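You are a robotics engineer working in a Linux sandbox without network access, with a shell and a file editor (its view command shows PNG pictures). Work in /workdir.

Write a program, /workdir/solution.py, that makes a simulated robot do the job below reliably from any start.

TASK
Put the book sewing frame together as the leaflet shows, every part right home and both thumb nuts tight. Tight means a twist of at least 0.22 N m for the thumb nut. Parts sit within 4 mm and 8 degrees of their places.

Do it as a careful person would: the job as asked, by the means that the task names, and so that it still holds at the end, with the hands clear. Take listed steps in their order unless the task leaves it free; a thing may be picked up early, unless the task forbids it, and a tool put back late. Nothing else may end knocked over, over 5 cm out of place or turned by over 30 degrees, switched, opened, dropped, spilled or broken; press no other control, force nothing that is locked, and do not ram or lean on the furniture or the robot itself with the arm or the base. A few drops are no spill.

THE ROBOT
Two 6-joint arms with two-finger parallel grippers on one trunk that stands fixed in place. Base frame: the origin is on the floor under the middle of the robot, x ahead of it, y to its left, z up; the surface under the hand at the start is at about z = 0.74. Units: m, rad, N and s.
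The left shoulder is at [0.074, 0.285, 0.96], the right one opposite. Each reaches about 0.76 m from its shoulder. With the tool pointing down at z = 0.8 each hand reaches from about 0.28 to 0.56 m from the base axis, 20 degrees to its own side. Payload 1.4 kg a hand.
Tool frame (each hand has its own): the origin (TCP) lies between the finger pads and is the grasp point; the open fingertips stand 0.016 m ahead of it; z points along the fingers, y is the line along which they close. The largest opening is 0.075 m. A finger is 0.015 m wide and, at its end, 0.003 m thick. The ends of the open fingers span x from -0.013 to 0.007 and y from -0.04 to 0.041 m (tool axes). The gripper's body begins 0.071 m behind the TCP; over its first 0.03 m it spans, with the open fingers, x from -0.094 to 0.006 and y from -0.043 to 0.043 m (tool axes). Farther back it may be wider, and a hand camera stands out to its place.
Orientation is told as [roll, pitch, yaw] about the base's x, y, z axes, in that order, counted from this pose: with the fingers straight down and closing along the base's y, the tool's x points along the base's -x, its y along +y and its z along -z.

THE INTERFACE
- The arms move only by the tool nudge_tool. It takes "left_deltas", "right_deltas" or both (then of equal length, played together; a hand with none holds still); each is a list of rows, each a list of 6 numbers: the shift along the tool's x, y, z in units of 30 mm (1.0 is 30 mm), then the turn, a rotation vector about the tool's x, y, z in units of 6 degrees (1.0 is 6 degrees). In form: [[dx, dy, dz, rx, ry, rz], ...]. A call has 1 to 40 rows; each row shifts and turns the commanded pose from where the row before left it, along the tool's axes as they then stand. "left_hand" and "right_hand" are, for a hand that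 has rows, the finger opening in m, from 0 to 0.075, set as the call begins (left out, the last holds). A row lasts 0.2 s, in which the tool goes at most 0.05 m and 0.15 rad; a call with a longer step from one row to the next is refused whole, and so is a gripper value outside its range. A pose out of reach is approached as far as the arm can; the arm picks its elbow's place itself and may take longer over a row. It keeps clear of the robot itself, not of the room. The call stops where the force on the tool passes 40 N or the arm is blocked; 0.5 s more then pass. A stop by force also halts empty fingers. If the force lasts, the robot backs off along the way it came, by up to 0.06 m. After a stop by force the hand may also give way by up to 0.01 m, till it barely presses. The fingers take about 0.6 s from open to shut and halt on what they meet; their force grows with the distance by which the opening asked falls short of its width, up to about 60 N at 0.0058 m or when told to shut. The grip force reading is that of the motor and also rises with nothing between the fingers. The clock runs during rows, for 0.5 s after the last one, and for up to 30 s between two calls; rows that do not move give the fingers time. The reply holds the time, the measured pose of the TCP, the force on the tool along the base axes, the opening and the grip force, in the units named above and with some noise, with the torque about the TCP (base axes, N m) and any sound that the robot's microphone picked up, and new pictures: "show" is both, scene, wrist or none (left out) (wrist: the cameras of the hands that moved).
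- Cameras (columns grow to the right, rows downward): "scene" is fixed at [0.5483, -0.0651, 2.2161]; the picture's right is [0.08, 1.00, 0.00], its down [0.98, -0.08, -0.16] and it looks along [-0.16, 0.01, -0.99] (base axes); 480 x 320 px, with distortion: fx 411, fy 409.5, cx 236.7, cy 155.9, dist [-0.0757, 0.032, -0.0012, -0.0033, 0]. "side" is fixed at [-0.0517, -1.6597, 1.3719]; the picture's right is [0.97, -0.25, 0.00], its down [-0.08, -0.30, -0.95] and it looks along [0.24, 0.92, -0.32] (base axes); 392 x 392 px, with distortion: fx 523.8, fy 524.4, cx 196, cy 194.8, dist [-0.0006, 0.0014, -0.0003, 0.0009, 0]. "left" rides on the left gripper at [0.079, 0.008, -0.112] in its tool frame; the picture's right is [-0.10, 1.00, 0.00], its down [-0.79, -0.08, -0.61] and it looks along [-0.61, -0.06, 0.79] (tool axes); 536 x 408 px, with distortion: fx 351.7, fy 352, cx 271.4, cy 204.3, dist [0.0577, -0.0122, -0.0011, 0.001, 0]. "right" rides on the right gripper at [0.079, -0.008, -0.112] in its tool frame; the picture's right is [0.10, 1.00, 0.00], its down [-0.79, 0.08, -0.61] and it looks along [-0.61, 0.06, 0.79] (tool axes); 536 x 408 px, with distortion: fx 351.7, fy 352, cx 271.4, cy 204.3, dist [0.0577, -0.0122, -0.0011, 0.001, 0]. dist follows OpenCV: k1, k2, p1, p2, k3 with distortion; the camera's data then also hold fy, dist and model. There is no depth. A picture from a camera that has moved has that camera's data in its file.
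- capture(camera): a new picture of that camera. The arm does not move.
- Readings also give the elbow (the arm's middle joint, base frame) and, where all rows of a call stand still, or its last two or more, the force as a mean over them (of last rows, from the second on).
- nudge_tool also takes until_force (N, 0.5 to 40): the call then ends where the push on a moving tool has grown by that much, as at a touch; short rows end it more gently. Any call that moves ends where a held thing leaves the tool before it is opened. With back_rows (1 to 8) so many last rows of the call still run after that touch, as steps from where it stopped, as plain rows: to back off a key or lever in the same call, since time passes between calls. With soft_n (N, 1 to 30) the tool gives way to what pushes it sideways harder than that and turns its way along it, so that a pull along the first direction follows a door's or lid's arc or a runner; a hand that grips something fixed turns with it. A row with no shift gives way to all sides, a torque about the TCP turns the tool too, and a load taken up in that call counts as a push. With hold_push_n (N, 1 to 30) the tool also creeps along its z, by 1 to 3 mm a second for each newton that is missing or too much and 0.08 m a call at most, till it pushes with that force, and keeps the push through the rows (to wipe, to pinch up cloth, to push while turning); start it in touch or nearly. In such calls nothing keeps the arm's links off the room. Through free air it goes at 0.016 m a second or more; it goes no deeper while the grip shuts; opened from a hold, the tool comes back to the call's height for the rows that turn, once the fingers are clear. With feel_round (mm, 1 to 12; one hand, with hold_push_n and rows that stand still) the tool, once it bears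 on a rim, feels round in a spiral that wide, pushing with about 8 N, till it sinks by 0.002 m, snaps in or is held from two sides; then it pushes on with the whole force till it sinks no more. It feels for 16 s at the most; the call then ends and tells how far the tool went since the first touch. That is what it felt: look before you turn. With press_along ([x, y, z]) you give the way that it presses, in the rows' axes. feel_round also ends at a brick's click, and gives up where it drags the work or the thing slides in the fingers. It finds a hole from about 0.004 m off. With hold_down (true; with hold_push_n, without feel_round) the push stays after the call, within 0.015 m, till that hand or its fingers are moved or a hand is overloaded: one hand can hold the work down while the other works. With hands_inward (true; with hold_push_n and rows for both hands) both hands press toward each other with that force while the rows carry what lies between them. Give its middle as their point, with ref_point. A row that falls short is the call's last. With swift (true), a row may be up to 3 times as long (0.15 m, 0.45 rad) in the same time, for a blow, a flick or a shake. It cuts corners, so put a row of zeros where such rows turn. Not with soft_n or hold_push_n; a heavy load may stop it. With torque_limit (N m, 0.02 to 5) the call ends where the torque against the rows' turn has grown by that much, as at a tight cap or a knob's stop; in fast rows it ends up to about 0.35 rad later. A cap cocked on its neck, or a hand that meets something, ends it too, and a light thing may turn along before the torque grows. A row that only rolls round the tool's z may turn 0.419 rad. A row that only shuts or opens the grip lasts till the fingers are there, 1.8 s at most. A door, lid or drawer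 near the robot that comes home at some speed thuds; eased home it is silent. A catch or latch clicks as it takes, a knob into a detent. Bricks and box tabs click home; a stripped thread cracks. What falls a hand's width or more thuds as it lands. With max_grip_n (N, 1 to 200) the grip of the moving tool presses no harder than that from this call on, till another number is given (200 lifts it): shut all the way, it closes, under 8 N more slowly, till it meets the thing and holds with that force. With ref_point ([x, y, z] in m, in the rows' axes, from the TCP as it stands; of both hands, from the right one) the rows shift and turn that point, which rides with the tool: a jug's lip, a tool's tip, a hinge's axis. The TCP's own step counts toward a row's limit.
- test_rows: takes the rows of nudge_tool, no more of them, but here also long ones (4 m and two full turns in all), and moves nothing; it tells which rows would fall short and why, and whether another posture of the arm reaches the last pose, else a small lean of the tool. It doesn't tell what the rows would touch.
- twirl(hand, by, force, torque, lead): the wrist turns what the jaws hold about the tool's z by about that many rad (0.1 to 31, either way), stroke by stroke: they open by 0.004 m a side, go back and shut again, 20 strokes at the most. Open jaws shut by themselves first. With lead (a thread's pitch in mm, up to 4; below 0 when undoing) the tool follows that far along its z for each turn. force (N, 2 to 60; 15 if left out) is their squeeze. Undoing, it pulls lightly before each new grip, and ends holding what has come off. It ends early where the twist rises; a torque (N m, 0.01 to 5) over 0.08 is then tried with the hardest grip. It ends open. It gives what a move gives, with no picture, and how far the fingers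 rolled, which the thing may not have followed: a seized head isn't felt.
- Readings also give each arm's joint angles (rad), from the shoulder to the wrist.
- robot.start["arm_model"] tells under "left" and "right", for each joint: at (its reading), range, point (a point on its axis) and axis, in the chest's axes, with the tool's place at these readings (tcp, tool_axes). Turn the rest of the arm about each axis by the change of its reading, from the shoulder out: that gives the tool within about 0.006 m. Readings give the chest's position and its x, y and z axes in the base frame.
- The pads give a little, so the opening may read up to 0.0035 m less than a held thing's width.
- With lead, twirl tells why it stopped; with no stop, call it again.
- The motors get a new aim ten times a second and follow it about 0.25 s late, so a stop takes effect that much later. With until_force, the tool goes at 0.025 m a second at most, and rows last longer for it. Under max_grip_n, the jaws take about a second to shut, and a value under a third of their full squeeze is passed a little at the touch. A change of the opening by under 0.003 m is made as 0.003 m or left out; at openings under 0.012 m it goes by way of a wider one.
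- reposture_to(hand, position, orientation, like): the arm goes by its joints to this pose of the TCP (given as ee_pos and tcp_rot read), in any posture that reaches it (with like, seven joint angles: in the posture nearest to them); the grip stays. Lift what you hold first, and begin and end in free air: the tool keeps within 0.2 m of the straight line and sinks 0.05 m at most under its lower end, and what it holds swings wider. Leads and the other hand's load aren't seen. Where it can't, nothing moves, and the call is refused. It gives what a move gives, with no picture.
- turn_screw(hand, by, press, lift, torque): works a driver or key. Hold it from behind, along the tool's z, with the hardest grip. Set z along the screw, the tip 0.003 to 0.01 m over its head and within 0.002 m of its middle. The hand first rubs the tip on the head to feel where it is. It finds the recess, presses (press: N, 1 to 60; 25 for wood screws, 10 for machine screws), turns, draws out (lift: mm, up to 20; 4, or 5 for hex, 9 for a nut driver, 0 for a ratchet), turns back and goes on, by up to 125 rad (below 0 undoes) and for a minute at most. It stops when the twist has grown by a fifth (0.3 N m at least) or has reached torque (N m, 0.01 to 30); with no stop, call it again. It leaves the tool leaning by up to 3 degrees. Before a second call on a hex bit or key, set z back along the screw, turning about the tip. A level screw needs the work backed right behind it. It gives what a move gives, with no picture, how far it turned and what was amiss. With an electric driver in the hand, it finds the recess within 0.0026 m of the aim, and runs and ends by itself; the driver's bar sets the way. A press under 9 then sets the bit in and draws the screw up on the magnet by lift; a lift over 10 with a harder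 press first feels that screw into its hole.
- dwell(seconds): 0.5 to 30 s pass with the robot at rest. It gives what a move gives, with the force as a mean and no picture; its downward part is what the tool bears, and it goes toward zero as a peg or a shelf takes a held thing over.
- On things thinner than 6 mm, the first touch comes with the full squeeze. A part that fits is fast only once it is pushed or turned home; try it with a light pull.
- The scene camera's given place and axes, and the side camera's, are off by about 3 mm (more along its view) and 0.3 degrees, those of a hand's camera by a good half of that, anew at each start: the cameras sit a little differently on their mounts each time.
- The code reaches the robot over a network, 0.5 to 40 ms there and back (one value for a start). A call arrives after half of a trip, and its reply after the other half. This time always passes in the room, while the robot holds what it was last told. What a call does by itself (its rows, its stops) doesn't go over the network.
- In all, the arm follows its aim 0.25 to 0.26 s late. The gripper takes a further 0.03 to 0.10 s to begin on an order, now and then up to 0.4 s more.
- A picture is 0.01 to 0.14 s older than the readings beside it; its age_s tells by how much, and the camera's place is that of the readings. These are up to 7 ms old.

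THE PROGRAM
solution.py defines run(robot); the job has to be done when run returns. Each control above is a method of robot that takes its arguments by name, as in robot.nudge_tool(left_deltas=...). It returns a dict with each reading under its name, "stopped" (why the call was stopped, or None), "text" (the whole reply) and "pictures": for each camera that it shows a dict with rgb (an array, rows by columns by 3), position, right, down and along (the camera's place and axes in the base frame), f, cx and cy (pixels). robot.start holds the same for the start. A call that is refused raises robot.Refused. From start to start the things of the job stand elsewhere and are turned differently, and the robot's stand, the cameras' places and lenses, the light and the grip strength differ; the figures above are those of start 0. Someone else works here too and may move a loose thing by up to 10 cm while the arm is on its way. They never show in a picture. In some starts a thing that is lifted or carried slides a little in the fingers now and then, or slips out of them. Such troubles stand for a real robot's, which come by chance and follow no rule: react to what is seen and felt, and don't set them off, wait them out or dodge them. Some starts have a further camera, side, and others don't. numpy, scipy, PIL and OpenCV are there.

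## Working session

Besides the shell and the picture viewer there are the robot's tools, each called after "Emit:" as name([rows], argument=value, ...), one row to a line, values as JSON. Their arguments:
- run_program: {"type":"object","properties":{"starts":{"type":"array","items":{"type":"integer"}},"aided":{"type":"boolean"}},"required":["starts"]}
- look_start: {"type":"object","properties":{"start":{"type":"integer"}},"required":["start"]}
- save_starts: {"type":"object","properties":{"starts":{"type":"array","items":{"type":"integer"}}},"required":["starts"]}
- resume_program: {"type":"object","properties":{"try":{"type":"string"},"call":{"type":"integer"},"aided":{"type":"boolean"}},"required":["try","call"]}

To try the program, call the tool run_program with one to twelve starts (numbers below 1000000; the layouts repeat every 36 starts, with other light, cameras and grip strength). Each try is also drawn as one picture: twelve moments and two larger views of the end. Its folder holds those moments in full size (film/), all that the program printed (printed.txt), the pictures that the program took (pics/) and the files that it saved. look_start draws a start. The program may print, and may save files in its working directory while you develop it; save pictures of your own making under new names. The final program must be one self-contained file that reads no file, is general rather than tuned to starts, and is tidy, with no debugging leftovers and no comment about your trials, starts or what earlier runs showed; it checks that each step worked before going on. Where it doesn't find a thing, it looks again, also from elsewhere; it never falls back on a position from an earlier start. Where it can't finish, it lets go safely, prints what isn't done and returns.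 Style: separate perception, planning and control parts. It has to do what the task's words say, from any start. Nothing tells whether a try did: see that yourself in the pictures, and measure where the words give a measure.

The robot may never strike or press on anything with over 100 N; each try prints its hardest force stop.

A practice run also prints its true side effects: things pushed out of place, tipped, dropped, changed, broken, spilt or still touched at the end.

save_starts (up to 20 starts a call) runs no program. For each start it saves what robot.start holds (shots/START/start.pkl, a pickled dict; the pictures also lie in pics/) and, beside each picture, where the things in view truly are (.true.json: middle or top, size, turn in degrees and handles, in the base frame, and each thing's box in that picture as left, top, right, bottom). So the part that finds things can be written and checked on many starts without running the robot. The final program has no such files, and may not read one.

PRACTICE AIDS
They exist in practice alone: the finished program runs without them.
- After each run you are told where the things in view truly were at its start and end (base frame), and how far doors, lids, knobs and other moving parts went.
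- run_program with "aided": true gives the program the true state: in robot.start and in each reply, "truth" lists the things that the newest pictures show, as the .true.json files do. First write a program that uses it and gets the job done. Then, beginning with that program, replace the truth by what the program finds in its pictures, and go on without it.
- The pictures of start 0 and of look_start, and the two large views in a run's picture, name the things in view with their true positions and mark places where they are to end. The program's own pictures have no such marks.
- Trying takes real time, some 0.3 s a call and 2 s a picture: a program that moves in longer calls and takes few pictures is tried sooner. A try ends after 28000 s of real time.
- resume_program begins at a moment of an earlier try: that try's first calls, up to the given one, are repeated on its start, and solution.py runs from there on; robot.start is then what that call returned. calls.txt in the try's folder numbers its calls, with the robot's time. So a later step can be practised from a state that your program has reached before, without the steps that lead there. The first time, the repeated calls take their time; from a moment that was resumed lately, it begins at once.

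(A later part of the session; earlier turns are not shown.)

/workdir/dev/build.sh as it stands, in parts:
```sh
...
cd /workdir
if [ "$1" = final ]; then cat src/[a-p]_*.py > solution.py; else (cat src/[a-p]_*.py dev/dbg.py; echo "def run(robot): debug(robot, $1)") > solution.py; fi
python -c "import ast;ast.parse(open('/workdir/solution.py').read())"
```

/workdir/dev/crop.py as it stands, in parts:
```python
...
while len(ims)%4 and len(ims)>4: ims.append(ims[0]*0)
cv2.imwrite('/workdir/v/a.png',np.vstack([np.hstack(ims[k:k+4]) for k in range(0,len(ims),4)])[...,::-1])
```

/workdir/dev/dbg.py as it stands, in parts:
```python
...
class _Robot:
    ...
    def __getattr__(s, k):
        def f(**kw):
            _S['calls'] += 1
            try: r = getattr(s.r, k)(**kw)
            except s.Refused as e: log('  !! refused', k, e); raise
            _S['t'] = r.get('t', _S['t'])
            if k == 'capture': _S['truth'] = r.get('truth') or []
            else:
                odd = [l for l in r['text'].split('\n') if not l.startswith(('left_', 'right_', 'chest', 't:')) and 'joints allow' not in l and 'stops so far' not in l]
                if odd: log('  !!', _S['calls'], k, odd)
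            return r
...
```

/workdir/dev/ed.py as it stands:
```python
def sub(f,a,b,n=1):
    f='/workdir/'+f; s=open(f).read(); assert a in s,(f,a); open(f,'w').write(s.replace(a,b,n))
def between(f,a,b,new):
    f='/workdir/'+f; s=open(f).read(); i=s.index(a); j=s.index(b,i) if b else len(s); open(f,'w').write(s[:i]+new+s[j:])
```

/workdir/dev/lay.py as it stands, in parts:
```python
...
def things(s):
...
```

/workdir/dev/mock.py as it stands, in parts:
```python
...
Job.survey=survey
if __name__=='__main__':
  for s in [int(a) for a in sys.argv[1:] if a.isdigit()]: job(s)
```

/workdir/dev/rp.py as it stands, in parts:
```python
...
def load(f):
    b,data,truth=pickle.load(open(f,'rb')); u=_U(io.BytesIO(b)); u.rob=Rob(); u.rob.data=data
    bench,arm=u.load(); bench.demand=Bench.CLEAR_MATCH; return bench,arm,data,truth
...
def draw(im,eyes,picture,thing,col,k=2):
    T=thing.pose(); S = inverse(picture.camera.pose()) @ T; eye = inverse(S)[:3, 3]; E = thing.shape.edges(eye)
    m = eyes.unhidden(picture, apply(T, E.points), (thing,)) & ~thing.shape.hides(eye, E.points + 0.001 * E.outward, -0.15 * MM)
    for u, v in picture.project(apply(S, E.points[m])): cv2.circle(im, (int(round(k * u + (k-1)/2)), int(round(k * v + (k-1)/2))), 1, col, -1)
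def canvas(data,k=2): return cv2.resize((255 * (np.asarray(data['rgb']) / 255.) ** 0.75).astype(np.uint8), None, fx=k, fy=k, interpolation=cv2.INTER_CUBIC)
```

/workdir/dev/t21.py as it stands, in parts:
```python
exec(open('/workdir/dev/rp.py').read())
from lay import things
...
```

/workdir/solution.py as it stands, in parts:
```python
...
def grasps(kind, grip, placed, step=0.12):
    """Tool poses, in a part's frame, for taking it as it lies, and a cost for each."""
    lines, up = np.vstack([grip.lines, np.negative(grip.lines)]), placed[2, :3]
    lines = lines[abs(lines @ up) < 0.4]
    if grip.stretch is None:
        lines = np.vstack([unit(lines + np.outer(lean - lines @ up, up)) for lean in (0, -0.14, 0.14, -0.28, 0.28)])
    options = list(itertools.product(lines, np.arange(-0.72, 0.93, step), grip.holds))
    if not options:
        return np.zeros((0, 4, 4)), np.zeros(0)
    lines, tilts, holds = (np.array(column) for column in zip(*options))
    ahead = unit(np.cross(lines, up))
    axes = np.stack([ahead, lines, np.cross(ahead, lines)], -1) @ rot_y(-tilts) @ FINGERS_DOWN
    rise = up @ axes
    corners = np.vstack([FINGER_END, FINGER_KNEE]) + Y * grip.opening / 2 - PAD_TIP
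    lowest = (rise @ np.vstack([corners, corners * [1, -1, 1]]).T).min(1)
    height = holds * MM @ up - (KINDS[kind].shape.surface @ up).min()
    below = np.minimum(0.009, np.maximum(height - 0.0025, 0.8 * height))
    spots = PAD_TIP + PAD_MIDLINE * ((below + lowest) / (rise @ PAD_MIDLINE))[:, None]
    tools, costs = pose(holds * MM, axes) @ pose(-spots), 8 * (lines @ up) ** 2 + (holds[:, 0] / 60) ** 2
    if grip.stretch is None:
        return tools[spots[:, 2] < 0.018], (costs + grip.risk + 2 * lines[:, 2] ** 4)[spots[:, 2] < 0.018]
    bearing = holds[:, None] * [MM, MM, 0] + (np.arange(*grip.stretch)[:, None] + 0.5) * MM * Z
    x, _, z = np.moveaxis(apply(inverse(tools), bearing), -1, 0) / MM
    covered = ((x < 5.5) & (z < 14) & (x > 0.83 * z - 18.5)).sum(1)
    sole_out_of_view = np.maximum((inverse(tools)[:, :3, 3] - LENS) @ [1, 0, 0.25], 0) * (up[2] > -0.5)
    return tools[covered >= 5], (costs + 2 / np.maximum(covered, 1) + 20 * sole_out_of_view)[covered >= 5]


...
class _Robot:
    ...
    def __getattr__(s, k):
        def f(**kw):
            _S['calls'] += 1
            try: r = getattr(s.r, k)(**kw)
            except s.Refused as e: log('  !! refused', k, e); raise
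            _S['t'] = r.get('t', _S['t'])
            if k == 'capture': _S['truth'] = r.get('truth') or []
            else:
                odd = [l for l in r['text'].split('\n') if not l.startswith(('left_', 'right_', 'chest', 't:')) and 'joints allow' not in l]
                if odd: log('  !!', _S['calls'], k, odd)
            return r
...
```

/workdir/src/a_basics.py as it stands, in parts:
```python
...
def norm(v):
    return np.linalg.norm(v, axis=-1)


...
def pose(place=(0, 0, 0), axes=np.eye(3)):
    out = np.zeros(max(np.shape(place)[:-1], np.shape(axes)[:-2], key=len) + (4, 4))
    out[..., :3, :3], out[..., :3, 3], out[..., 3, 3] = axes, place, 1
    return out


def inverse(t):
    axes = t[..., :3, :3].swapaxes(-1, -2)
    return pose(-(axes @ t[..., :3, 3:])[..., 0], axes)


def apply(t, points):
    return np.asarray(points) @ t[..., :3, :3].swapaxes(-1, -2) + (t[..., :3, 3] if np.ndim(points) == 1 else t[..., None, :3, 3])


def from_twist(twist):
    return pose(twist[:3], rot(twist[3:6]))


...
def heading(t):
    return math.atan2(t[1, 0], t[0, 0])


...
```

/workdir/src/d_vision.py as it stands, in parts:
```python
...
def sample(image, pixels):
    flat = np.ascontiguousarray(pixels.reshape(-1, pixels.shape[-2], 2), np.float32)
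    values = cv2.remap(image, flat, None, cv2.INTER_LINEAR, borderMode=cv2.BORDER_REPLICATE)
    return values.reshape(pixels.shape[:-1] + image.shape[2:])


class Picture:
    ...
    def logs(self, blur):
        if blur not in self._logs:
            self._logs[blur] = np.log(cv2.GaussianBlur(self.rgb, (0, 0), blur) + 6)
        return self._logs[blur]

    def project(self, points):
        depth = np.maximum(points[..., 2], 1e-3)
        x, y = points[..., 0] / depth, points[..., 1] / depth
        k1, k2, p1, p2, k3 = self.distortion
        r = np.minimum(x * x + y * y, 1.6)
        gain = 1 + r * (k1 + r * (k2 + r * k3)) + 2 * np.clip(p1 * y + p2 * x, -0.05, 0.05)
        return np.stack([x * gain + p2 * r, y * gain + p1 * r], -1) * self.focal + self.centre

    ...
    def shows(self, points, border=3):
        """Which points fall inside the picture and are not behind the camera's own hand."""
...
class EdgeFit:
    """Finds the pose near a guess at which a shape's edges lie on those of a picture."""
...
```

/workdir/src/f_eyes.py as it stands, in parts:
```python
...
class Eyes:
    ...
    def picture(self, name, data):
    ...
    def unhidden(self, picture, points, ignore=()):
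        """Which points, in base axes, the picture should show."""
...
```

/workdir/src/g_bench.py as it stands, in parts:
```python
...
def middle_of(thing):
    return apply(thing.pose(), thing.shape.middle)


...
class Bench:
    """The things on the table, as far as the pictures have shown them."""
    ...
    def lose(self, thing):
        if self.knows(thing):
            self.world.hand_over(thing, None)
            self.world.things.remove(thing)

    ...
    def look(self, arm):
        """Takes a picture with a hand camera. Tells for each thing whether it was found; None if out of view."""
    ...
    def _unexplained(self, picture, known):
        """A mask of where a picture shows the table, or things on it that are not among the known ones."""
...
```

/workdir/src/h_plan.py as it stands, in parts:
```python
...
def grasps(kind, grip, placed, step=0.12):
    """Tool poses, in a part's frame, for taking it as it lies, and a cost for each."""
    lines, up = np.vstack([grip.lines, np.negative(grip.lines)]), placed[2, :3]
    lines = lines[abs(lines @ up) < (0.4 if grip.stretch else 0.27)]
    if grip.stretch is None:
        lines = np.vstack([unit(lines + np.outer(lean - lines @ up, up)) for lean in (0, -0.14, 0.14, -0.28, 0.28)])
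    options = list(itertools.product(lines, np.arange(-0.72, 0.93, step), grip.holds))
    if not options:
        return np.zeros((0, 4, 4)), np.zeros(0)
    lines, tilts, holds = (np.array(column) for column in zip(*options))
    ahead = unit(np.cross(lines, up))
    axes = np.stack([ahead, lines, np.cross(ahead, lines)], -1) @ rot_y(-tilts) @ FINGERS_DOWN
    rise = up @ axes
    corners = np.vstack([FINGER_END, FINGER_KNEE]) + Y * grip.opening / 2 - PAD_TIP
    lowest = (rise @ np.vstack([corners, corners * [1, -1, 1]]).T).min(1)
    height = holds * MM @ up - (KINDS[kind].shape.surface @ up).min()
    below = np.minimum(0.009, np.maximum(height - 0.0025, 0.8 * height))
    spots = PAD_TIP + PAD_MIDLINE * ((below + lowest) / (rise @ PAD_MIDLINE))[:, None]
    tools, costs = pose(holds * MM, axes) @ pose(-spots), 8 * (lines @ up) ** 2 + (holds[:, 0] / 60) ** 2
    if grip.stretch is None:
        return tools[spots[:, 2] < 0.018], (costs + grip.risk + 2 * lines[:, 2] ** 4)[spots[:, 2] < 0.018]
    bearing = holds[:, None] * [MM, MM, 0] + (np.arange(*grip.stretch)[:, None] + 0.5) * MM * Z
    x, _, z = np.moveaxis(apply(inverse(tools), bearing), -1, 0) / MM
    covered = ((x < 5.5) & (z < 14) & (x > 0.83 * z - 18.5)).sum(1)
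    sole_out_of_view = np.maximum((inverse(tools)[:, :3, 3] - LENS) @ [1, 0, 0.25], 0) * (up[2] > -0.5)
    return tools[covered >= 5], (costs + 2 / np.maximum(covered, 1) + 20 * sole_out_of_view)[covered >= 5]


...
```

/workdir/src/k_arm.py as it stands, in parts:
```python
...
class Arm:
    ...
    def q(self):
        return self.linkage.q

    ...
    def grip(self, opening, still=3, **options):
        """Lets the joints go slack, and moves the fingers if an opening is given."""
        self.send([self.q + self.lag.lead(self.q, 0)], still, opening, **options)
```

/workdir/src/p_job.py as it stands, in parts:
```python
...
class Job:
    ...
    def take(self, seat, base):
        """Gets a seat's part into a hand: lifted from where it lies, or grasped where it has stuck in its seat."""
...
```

```bash
cd /workdir && PYTHONPATH=dev python - <<'E'
from ed import *
s=open('src/h_plan.py').read()
if "< (0.4 if grip.stretch" not in s:
    sub('src/h_plan.py',"    lines = lines[abs(lines @ up) < 0.4]\n","    lines = lines[abs(lines @ up) < (0.4 if grip.stretch else 0.27)]\n")
    sub('dev/dbg.py',"and 'joints allow' not in l]","and 'joints allow' not in l and 'stops so far' not in l]")
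E
cat > dev/t22a.py <<'E'
# collect cases: loose hangers truly in view -> dev/hcases.pkl
exec(open('/workdir/dev/rp.py').read())
import collections
cases=[]; tilts=collections.Counter(); per=collections.defaultdict(list)
for f in sorted(glob.glob('/workdir/runs/0[3-9][3-9]*/l*.pkl')):
    b,data,truth=pickle.load(open(f,'rb'))
    for t in truth:
        if t['name']=='tape hanger' and 'centre' in t and t['centre'][2]<0.772:
            d=norm(np.array(t['centre'])-data['position'])
            if 0.12<d<0.42: per[(f.split('/')[3],tuple(t['centre']),t.get('tilt'))].append((f,t))
rng=np.random.default_rng(0)
for k,v in per.items():
    n=0
    if len(v)<2: continue
    for i in rng.permutation(len(v)):
        f,t=v[i]
        try: bench,arm,data,truth=load(f)
        except Exception as e: continue
        if any(a.held for a in bench.arms.values()) or not all(map(bench.knows,bench.things['stand']+[bench.bed])): continue
        pic=bench.eyes.take(arm.side); c=np.array(t['centre'])
        if pic.shows(apply(inverse(pic.camera.pose()),c+0.036*np.array([X,-X,Y,-Y,0*X]))).all(): cases.append((f,t)); n+=1
        if n>=(3 if t.get('tilt') in (79,80) else 10): break
    if n: tilts[k[2]]+=1
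print(len(cases),tilts,cases[0][1]); pickle.dump(cases,open('/workdir/dev/hcases.pkl','wb'))
E
time python dev/t22a.py
cat > dev/t22.py <<'E'
# hanger discovery benchmark: t22.py [step] [setup] ; failures -> v/a.png
exec(open('/workdir/dev/rp.py').read())
import collections, multiprocessing
cv2.setNumThreads(0)
if len(sys.argv)>2: exec(sys.argv[2])
cases=pickle.load(open('/workdir/dev/hcases.pkl','rb'))
def prep(i):
    f,t=cases[i]; bench,arm,data,truth=load(f); c=np.array(t['centre'])
    for h in bench.things['hanger']:
        if norm(middle_of(h)-c)<0.03: bench.lose(h); h.local=np.eye(4)
    if all(map(bench.knows,bench.things['hanger'])): bench.lose(min(bench.things['hanger'],key=lambda h:norm(middle_of(h)-c)))
    return bench,arm,data,t,c
def one(i):
    bench,arm,data,t,c=prep(i)
    t0=time.process_time(); bench.look(arm); dt=time.process_time()-t0
    h=min(filter(bench.knows,bench.things['hanger']),key=lambda h:norm(middle_of(h)-c),default=None); pic=bench.eyes.take(arm.side)
    r='miss'
    if h and norm(middle_of(h)-c)<0.04:
        tilt=math.degrees(math.acos(h.pose()[2,2])); dy=(math.degrees(heading(h.pose()))-t['yaw']+90)%180-90
        r='ok' if norm(middle_of(h)-c)<0.008 and abs(tilt-t.get('tilt',0))<3.5 and (abs(dy)<7 or t.get('tilt',0)>80 or t.get('tilt',0)<5 and abs(dy)<20) else 'WRONG'
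    elif bench.eyes.unhidden(pic,c+np.array([X,-X,Y,-Y,0*X])*0.012+0.002*Z).mean()<0.7: r='hid'
    im=None
    if r in('miss','WRONG'):
        p=apply(inverse(pic.camera.pose()),c); u,v=np.round(pic.project(p)).astype(int); H=int(0.042*350/p[2]); K=3; im=canvas(data,K)
        if r=='WRONG': draw(im,bench.eyes,pic,h,(0,255,255),K)
        u,v=np.clip(u,0,535),np.clip(v,0,407)
        im=cv2.resize(np.pad(im,((H*K,H*K),(H*K,H*K),(0,0)))[v*K:(v+2*H)*K,u*K:(u+2*H)*K][::-1,::-1],(150,150),interpolation=cv2.INTER_AREA)
        cv2.putText(im,f"{i} t{t.get('tilt')}",(2,11),0,0.4,(255,255,0))
    return i,r,{79:'flat',80:'flat',0:'stand',None:'stand'}.get(t.get('tilt'),'other'),dt,im
if __name__=='__main__':
    R=multiprocessing.Pool(2).map(one,range(0,len(cases),int(sys.argv[1]) if len(sys.argv)>1 else 1),4)
    print(sorted(collections.Counter((r[2],r[1]) for r in R).items()),'cpu %.2f'%np.mean([r[3] for r in R]))
    ims=[r[4] for r in R if r[4] is not None]; ims=ims[::len(ims)//41+1]; ims+=[ims[0]*0]*(-len(ims)%8)
    cv2.imwrite('/workdir/v/a.png',np.vstack([np.hstack(ims[k:k+8]) for k in range(0,len(ims),8)])[...,::-1])
E
time OMP_NUM_THREADS=1 python dev/t22.py
```

```text
316 Counter({79: 93, 86: 13, 80: 11, 83: 2, 61: 2, 2: 1}) {'name': 'tape hanger', 'centre': [0.356, 0.582, 0.747], 'size': [0.02, 0.02, 0.056], 'yaw': -92.0, 'tilt': 79, 'foot_top_z': [0.732, 0.762]}
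[(('flat', 'WRONG'), 3), (('flat', 'hid'), 7), (('flat', 'miss'), 25), (('flat', 'ok'), 191), (('other', 'WRONG'), 12), (('other', 'hid'), 5), (('other', 'miss'), 46), (('other', 'ok'), 27)] cpu 1.72
real	0m4.383s
user	0m2.088s
sys	0m1.534s

real	4m36.179s
user	9m2.519s
sys	0m1.340s
```

View /workdir/v/a.png

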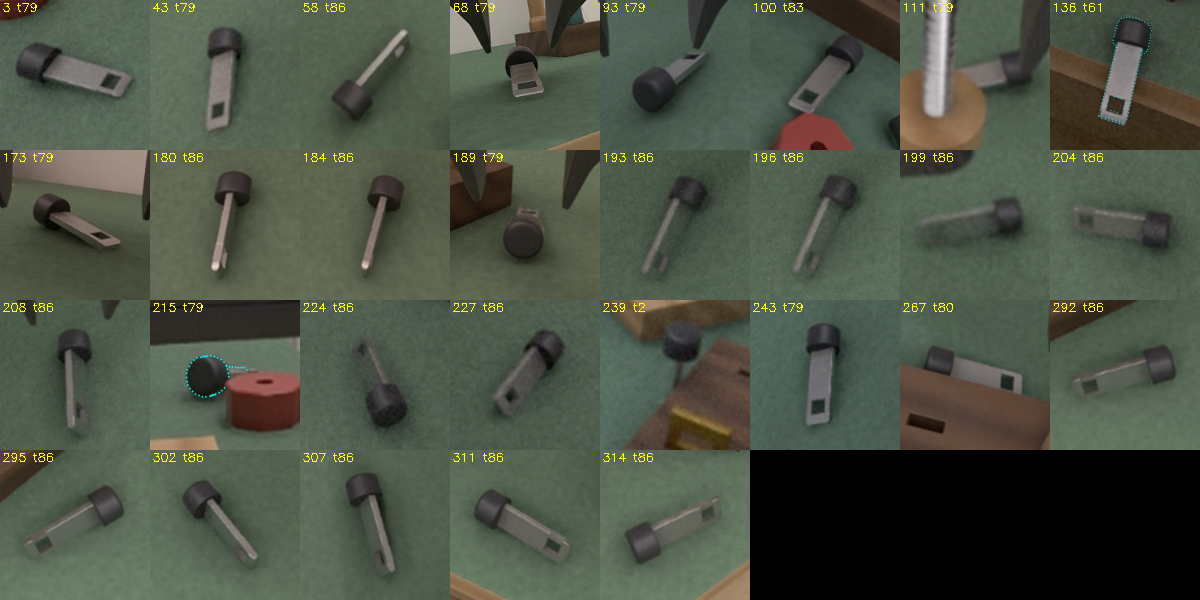

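```bash
cd /workdir; cat > dev/t23.py <<'E'
import sys; L=[int(a) for a in sys.argv[1:]]; sys.argv=sys.argv[:1]; __name__='x'
exec(open('/workdir/dev/t22.py').read())
out=[]; on=[False]
_i=Bench._identify
def ident(s,p,th,o,pl):
    on[0]=th.name=='hanger' and norm(pl-c)<0.05
    if on[0]: out.append(f"| blob {cv2.contourArea(o):.0f}")
    r=_i(s,p,th,o,pl); on[0]=False; return r
Bench._identify=ident
_g=Bench._guesses
def g(s,*a):
    r=_g(s,*a)
    if on[0]: out.append(f"g{len(r)}")
    return r
Bench._guesses=g
_b=EdgeFit.best
def b(s,*a,**k):
    m=_b(s,*a,**k)
    if on[0] and m:
        T=s.picture.camera.pose()@s.guess@from_twist(m.twist); out.append(f"t{math.degrees(math.acos(T[2,2])):.0f}e{norm(apply(T,0.028*Z)-c)*1e3:.0f}:{m.share:.2f}")
    return m
EdgeFit.best=b
for i in L:
    bench,arm,data,t,c=prep(i); out.clear(); bench.look(arm); print(i,t.get('tilt'),*out)
E
python dev/t23.py 3 43 93 100 173 243 58 180 184 193 199 204 208 224 227 292 295 302 311 314 239; sed -n '/def box/,/def window/p' src/b_shapes.py | head -50; grep -n "patch" src/b_shapes.py; sed -n '/def edges/,/def hides/p' src/b_shapes.py
```

```text
3 79 | blob 1881 g14 t79e1:0.66 t79e1:0.66 t79e1:0.65 t82e1:0.71 t82e2:0.70 t83e2:0.70
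43 79 | blob 1222 g13 t79e3:0.61 t79e3:0.63 t79e3:0.63 t82e2:0.68 t82e2:0.68 t84e3:0.75
93 79
100 83 | blob 1974 g36 t79e2:0.55 t79e2:0.61 t79e2:0.62 t84e2:0.66 t84e2:0.61 t86e2:0.67
173 79
243 79 | blob 1253 g17 t79e3:0.66 t79e3:0.66 t79e3:0.65 t82e2:0.70 t82e2:0.70 t82e2:0.70
58 86 | blob 1248 g18 t86e3:0.60 t86e2:0.60 t79e3:0.43 t89e5:0.71 t88e5:0.71 t93e3:0.71
180 86 | blob 596 g0
184 86
193 86 | blob 1466 g17 t86e2:0.59 t86e2:0.59 t86e2:0.59 t86e2:0.68 t88e2:0.62 t86e3:0.62
199 86 | blob 258 g52 t86e2:0.42 t86e2:0.45 t79e7:0.43 t87e2:0.42 t99e7:0.45 t75e8:0.56
204 86 | blob 1292 g13 t79e4:0.51 t79e4:0.48 t79e4:0.52 t89e3:0.64 t89e3:0.65 t89e3:0.65
208 86 | blob 2522 g75 t86e3:0.42 t86e3:0.60 t86e3:0.59 t94e3:0.61 t87e4:0.56 t100e5:0.51
224 86 | blob 928 g120 t79e3:0.52 t86e2:0.63 t86e1:0.58 t87e2:0.58 t76e5:0.72 t79e4:0.63
227 86 | blob 715 g41 t86e0:0.62 t86e0:0.60 t86e1:0.63 t93e3:0.63 t88e3:0.72 t83e2:0.62
292 86 | blob 1034 g21 t79e2:0.41 t79e2:0.42 t86e1:0.61 t80e1:0.51 t76e10:0.53 t77e5:0.58
295 86 | blob 1542 g18 t86e1:0.57 t86e1:0.56 t79e2:0.48 t83e1:0.58 t81e1:0.58 t84e2:0.57
302 86 | blob 1680 g18 t86e1:0.56 t86e1:0.56 t85e1:0.56 t87e2:0.62 t82e3:0.59 t102e5:0.70
311 86 | blob 1946 g15 t79e2:0.63 t79e2:0.63 t79e2:0.63 t89e2:0.71 t89e2:0.69 t89e2:0.69
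314 86 | blob 1042 g55 t79e2:0.32 t79e2:0.32 t79e2:0.32 t89e3:0.55 t89e4:0.56 t85e6:0.52
239 2
    def box(self, centre, size, kind=None, bevel=0.0, crease=ANY, sole=None):
        centre, half = np.array(centre) * MM, np.array(size) * MM / 2
        self.solids.append(Solid(centre, half, False))
        for along, a, b in ((X, Y, Z), (Y, Z, X), (Z, X, Y)):
            for sign_a, sign_b, t in itertools.product((1, -1), (1, -1), spaced(2 * half @ along, self.step)):
                first, second = sign_a * a, sign_b * b
                self._edge(centre + half * (first + second) + t * along, along, first, second,
                           ((first + second)[2] < 0 and sole) or kind or self.kind, bevel * MM, crease)
        return self

    def cylinder(self, diameter, low, high, kind=None, bevel=0.0, ends=(-1, 1)):
        kind = self.kind if kind is None else kind
        radius, centre, half = diameter * MM / 2, Z * (low + high) * MM / 2, (high - low) * MM / 2
        self.solids.append(Solid(centre, np.array([radius, radius, half]), True))
        for end, out in itertools.product(ends, self._spokes(radius)):
            self._edge(centre + radius * out + end * half * Z, np.cross(Z, out), out, end * Z,
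                       ANY if kind == THREAD else kind, bevel * MM, 0 if bevel else FAINT)
        for t in spaced(2 * (half - bevel * MM), self.step):
            self.rods = np.vstack([self.rods, [*(centre + t * Z), radius, kind]])
            self.surface = np.vstack([self.surface, centre + t * Z + radius * np.array([X, -X, Y, -Y])])
        return self

    def ring(self, diameter, level):
        """A faint crease round a turned part."""
        for out in self._spokes(diameter * MM / 2):
            self._edge((diameter / 2 * out + level * Z) * MM, np.cross(Z, out), out, out, FAINT, crease=FAINT)
        return self

    def prism(self, diameter, height, count):
        """A regular prism with the given diameter over its corners."""
        radius, half, angle = diameter * MM / 2, height * MM / 2, math.pi / count
        self.solids.append(Solid(half * Z, np.array([radius * math.cos(angle)] * 2 + [half]), True))
        for spoke in rot_z(2 * angle * np.arange(count)) @ X:
            before, face = rot_z(np.array([-angle, angle])) @ spoke
            along = np.cross(Z, face)
            for end, t in itertools.product((-1, 1), spaced(2 * radius * math.sin(angle), self.step)):
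                self._edge(radius * math.cos(angle) * face + t * along + (1 + end) * half * Z, along, face, end * Z,
                           self.kind, 0.8 * MM)
            for t in spaced(2 * half, self.step):
                self._edge(radius * spoke + (half + t) * Z, Z, before, face, self.kind)
        return self

    def window(self, level, length, height, thickness, kind):
22:    """Boxes and upright cylinders, given in mm. The patch is the part of the surface that has the main colour."""
32:        self.patch = np.zeros((0, 3))
41:            self.patch = np.vstack([self.patch, point])
    def edges(self, eye):
        """The edge samples that face an eye at this place."""
        c = self.corners
        core, tangent, first, second = c[:, 0:3], c[:, 3:6], c[:, 6:9], c[:, 9:12]
        kind, bevel, crease = c[:, 12].astype(int), c[:, 13:14], c[:, 14].astype(int)
        sight = unit(eye - core)
        a, b = (sight * first).sum(1), (sight * second).sum(1)
        out = unit(np.cross(tangent, sight))
        out *= np.sign((out * (first + second)).sum(1))[:, None]
        rim = (kind == HOLE) & (a > 0.15)
        outline = (kind != HOLE) & (a * b < 0) & ((crease >= 0) | (abs(a) > 0.55))
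        inner = (crease > 0) & (np.minimum(a, b) > 0.2)
        points = core + bevel * np.where(inner[:, None], unit(first + second), out)
        out[rim] = second[rim]
        keep = rim | outline | inner
        found = [(points[keep], tangent[keep], out[keep], np.where(inner, crease, kind)[keep])]
        if len(self.rods):
            centre, radius = self.rods[:, :3], self.rods[:, 3:4]
            level = (eye - centre) * [1, 1, 0]
            near = np.minimum(radius / np.maximum(norm(level), 1e-6)[:, None], 1)
            for sign in (1, -1):
                out = near * unit(level) + sign * np.sqrt(1 - near ** 2) * np.cross(Z, unit(level))
                found.append((centre + radius * out, np.tile(Z, (len(out), 1)), out, self.rods[:, 4].astype(int)))
        return Edges(*(np.concatenate(column) for column in zip(*found)))

    def hides(self, eye, points, grow):
```

```bash
cd /workdir && sed -n 1,10p src/b_shapes.py; sed -n '/def _edge/,/def box/p;/def window/,/def round_hole/p' src/b_shapes.py | head -24; grep -n "\.edges(" src/*.py | cut -c1-120; cat > dev/t24.py <<'E'
import sys; sys.argv=sys.argv[:1]; __name__='x'
exec(open('/workdir/dev/t22.py').read())
np.set_printoptions(precision=2); A=[]; S=[]
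for i in range(0,len(cases),2):
    f,t=cases[i]; bench,arm,data,truth=load(f); c=np.array(t['centre'])
    h=min(filter(bench.knows,bench.things['hanger']),key=lambda h:norm(middle_of(h)-c),default=None)
    if not h or norm(middle_of(h)-c)>0.006: continue
    pic=bench.eyes.take(arm.side); L=pic.logs(1.5); T=np.dstack([L[...,0]-L[...,1],L[...,2]-L[...,1],L[...,1]]); back=inverse(pic.camera.pose())
    m=bench._unexplained(pic,bench.world.things)>0; tab=np.median(T[m],0)
    p=apply(h.pose(),0.05*Z)[None]
    if bench.eyes.unhidden(pic,p,(h,))[0]: A.append([*tab,*sample(T,pic.project(apply(back,p))[None])[0,0]])
    for s in bench.things['stand']:
        p=apply(s.pose(),np.array([[x,y,0.028] for x in np.linspace(-.04,.04,9) for y in (-.01,0,.01)])); k=bench.eyes.unhidden(pic,p,(s,))
        if k.any(): S+=list(sample(T,pic.project(apply(back,p[k]))[None])[0]-tab)
A=np.array(A); q=lambda a:np.percentile(a,[1,10,50,90,99],axis=0).T.round(2).tolist()
print(len(A)); print('table',q(A[:,:3])); print('head',q(A[:,3:])); print('head-table',q(A[:,3:]-A[:,:3])); print('stand-table',q(np.array(S)))
E
python dev/t24.py
```

```text
# ------------------------------------------------------------------------------------------------------
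# Shapes: solids for clearance and occlusion, edges for matching against pictures
# ------------------------------------------------------------------------------------------------------

# For each kind of edge: how log(red, green, blue) falls when it is crossed from the inside out, and how vague its place
# is. The last three take any contrast, and a FAINT edge may well not show at all.
WOOD, SHADED, WALNUT, HOLE, BRASS, TEAL, RED, BLACK, ANY, THREAD, FAINT = range(11)
CONTRASTS = np.array([[1, -1, 0]] * 3 + [[0.33, 0.33, 0.33], [0.5, 0.5, -1], [-1, 0, 1], [1, -1, 0], [0, -1, 0]]
                     + [[0, 0, 0]] * 3, np.float32)
VAGUENESS = np.array([0.3, 1.5, 0.3, 0.2, 0.3, 0.25, 0.25, 0.35, 0.35, 0.7, 0.4]) * MM
    def _edge(self, point, tangent, first, second, kind, bevel=0.0, crease=0):
        """One sample of the edge between two faces with the given normals. crease is its kind where both of them show."""
        row = np.concatenate([point - bevel * (first + second), tangent, first, second, [kind, bevel, crease]])
        self.corners = np.vstack([self.corners, row])
        if kind != HOLE:
            self.surface = np.vstack([self.surface, point])
        if kind == self.kind:
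            self.patch = np.vstack([self.patch, point])

    def box(self, centre, size, kind=None, bevel=0.0, crease=ANY, sole=None):
    def window(self, level, length, height, thickness, kind):
        """An opening through a plate that stands in the x-z plane."""
        self.opening = Solid(level * MM * Z, np.array([length, thickness + 3, height]) * MM / 2, False)
        for along, out, size, depth in ((X, Z, length, height), (Z, X, height, length)):
            for sign, face, t in itertools.product((1, -1), (Y, -Y), spaced(0.6 * size * MM, self.step)):
                point = t * along + (level * Z + sign * out * depth / 2 + face * thickness / 2) * MM
                self._edge(point, along, face, -sign * out, kind)
                self.corners[-1, 14] = -1
        return self

    def round_hole(self, centre, diameter, face=Z):
src/f_eyes.py:86:            edges = shape.edges(eye)
97
table [[-0.28, -0.25, -0.21, -0.18, -0.1], [-0.29, -0.27, -0.23, -0.18, -0.12], [3.99, 4.21, 4.41, 4.55, 4.68]]
head [[-0.06, -0.03, 0.04, 0.08, 0.18], [-0.1, -0.08, 0.0, 0.06, 0.12], [2.47, 2.94, 3.52, 3.92, 4.22]]
head-table [[0.15, 0.22, 0.25, 0.27, 0.31], [0.13, 0.17, 0.23, 0.26, 0.27], [-1.7, -1.44, -0.87, -0.45, -0.35]]
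stand-table [[0.28, 0.44, 0.55, 0.58, 0.61], [-0.12, -0.08, -0.02, 0.08, 0.15], [-1.11, -0.68, -0.52, -0.2, 0.32]]
```

```bash
cd /workdir; wc -l src/*; ls dev; ls runs | tail -20
```

```text
   160 src/a_basics.py
   165 src/b_shapes.py
   167 src/c_parts.py
   165 src/d_vision.py
   163 src/e_world.py
   100 src/f_eyes.py
   352 src/g_bench.py
   251 src/h_plan.py
   172 src/i_plan.py
   191 src/k_arm.py
    50 src/l_fitting.py
   346 src/m_hands.py
   254 src/p_job.py
  2536 total
build.sh
c1.pkl
c1.py
c2.py
c3.pkl
c3.py
c4.py
c5.py
c6.py
c7.py
crop.py
dbg.py
e1.py
e10r.py
e11r.py
e12r.py
e13r.py
e14r.py
e15.py
e2.py
e3.py
e4.py
e5.py
e6.py
e7.py
e7r.py
e8r.py
e9r.py
ed.py
g1.py
g2.pkl
g2.py
g3.py
g4.py
g5.py
hcases.pkl
l.sh
land.py
lay.py
lib0.py
mall.sh
mh.sh
mock.py
mont.py
p6.py
rp.py
s.sh
t1.py
t10.py
t11.py
t12.py
t13.py
t14.py
t15.py
t16.py
t17.py
t18.py
t19.py
t2.py
t20.py
t21.py
t22.py
t22a.py
t23.py
t24.py
t3.py
t4.py
t5.py
t6.py
t7.py
t8.py
t9.py
tr.py
vis0.py
033_start1
033_start11
033_start14
033_start16
033_start2
033_start7
033_start8
033_start9
034_start38
034_start44
034_start45
034_start47
034_start50
034_start51
034_start52
034_start53
034_start56
034_start64
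034_start66
034_start67
```

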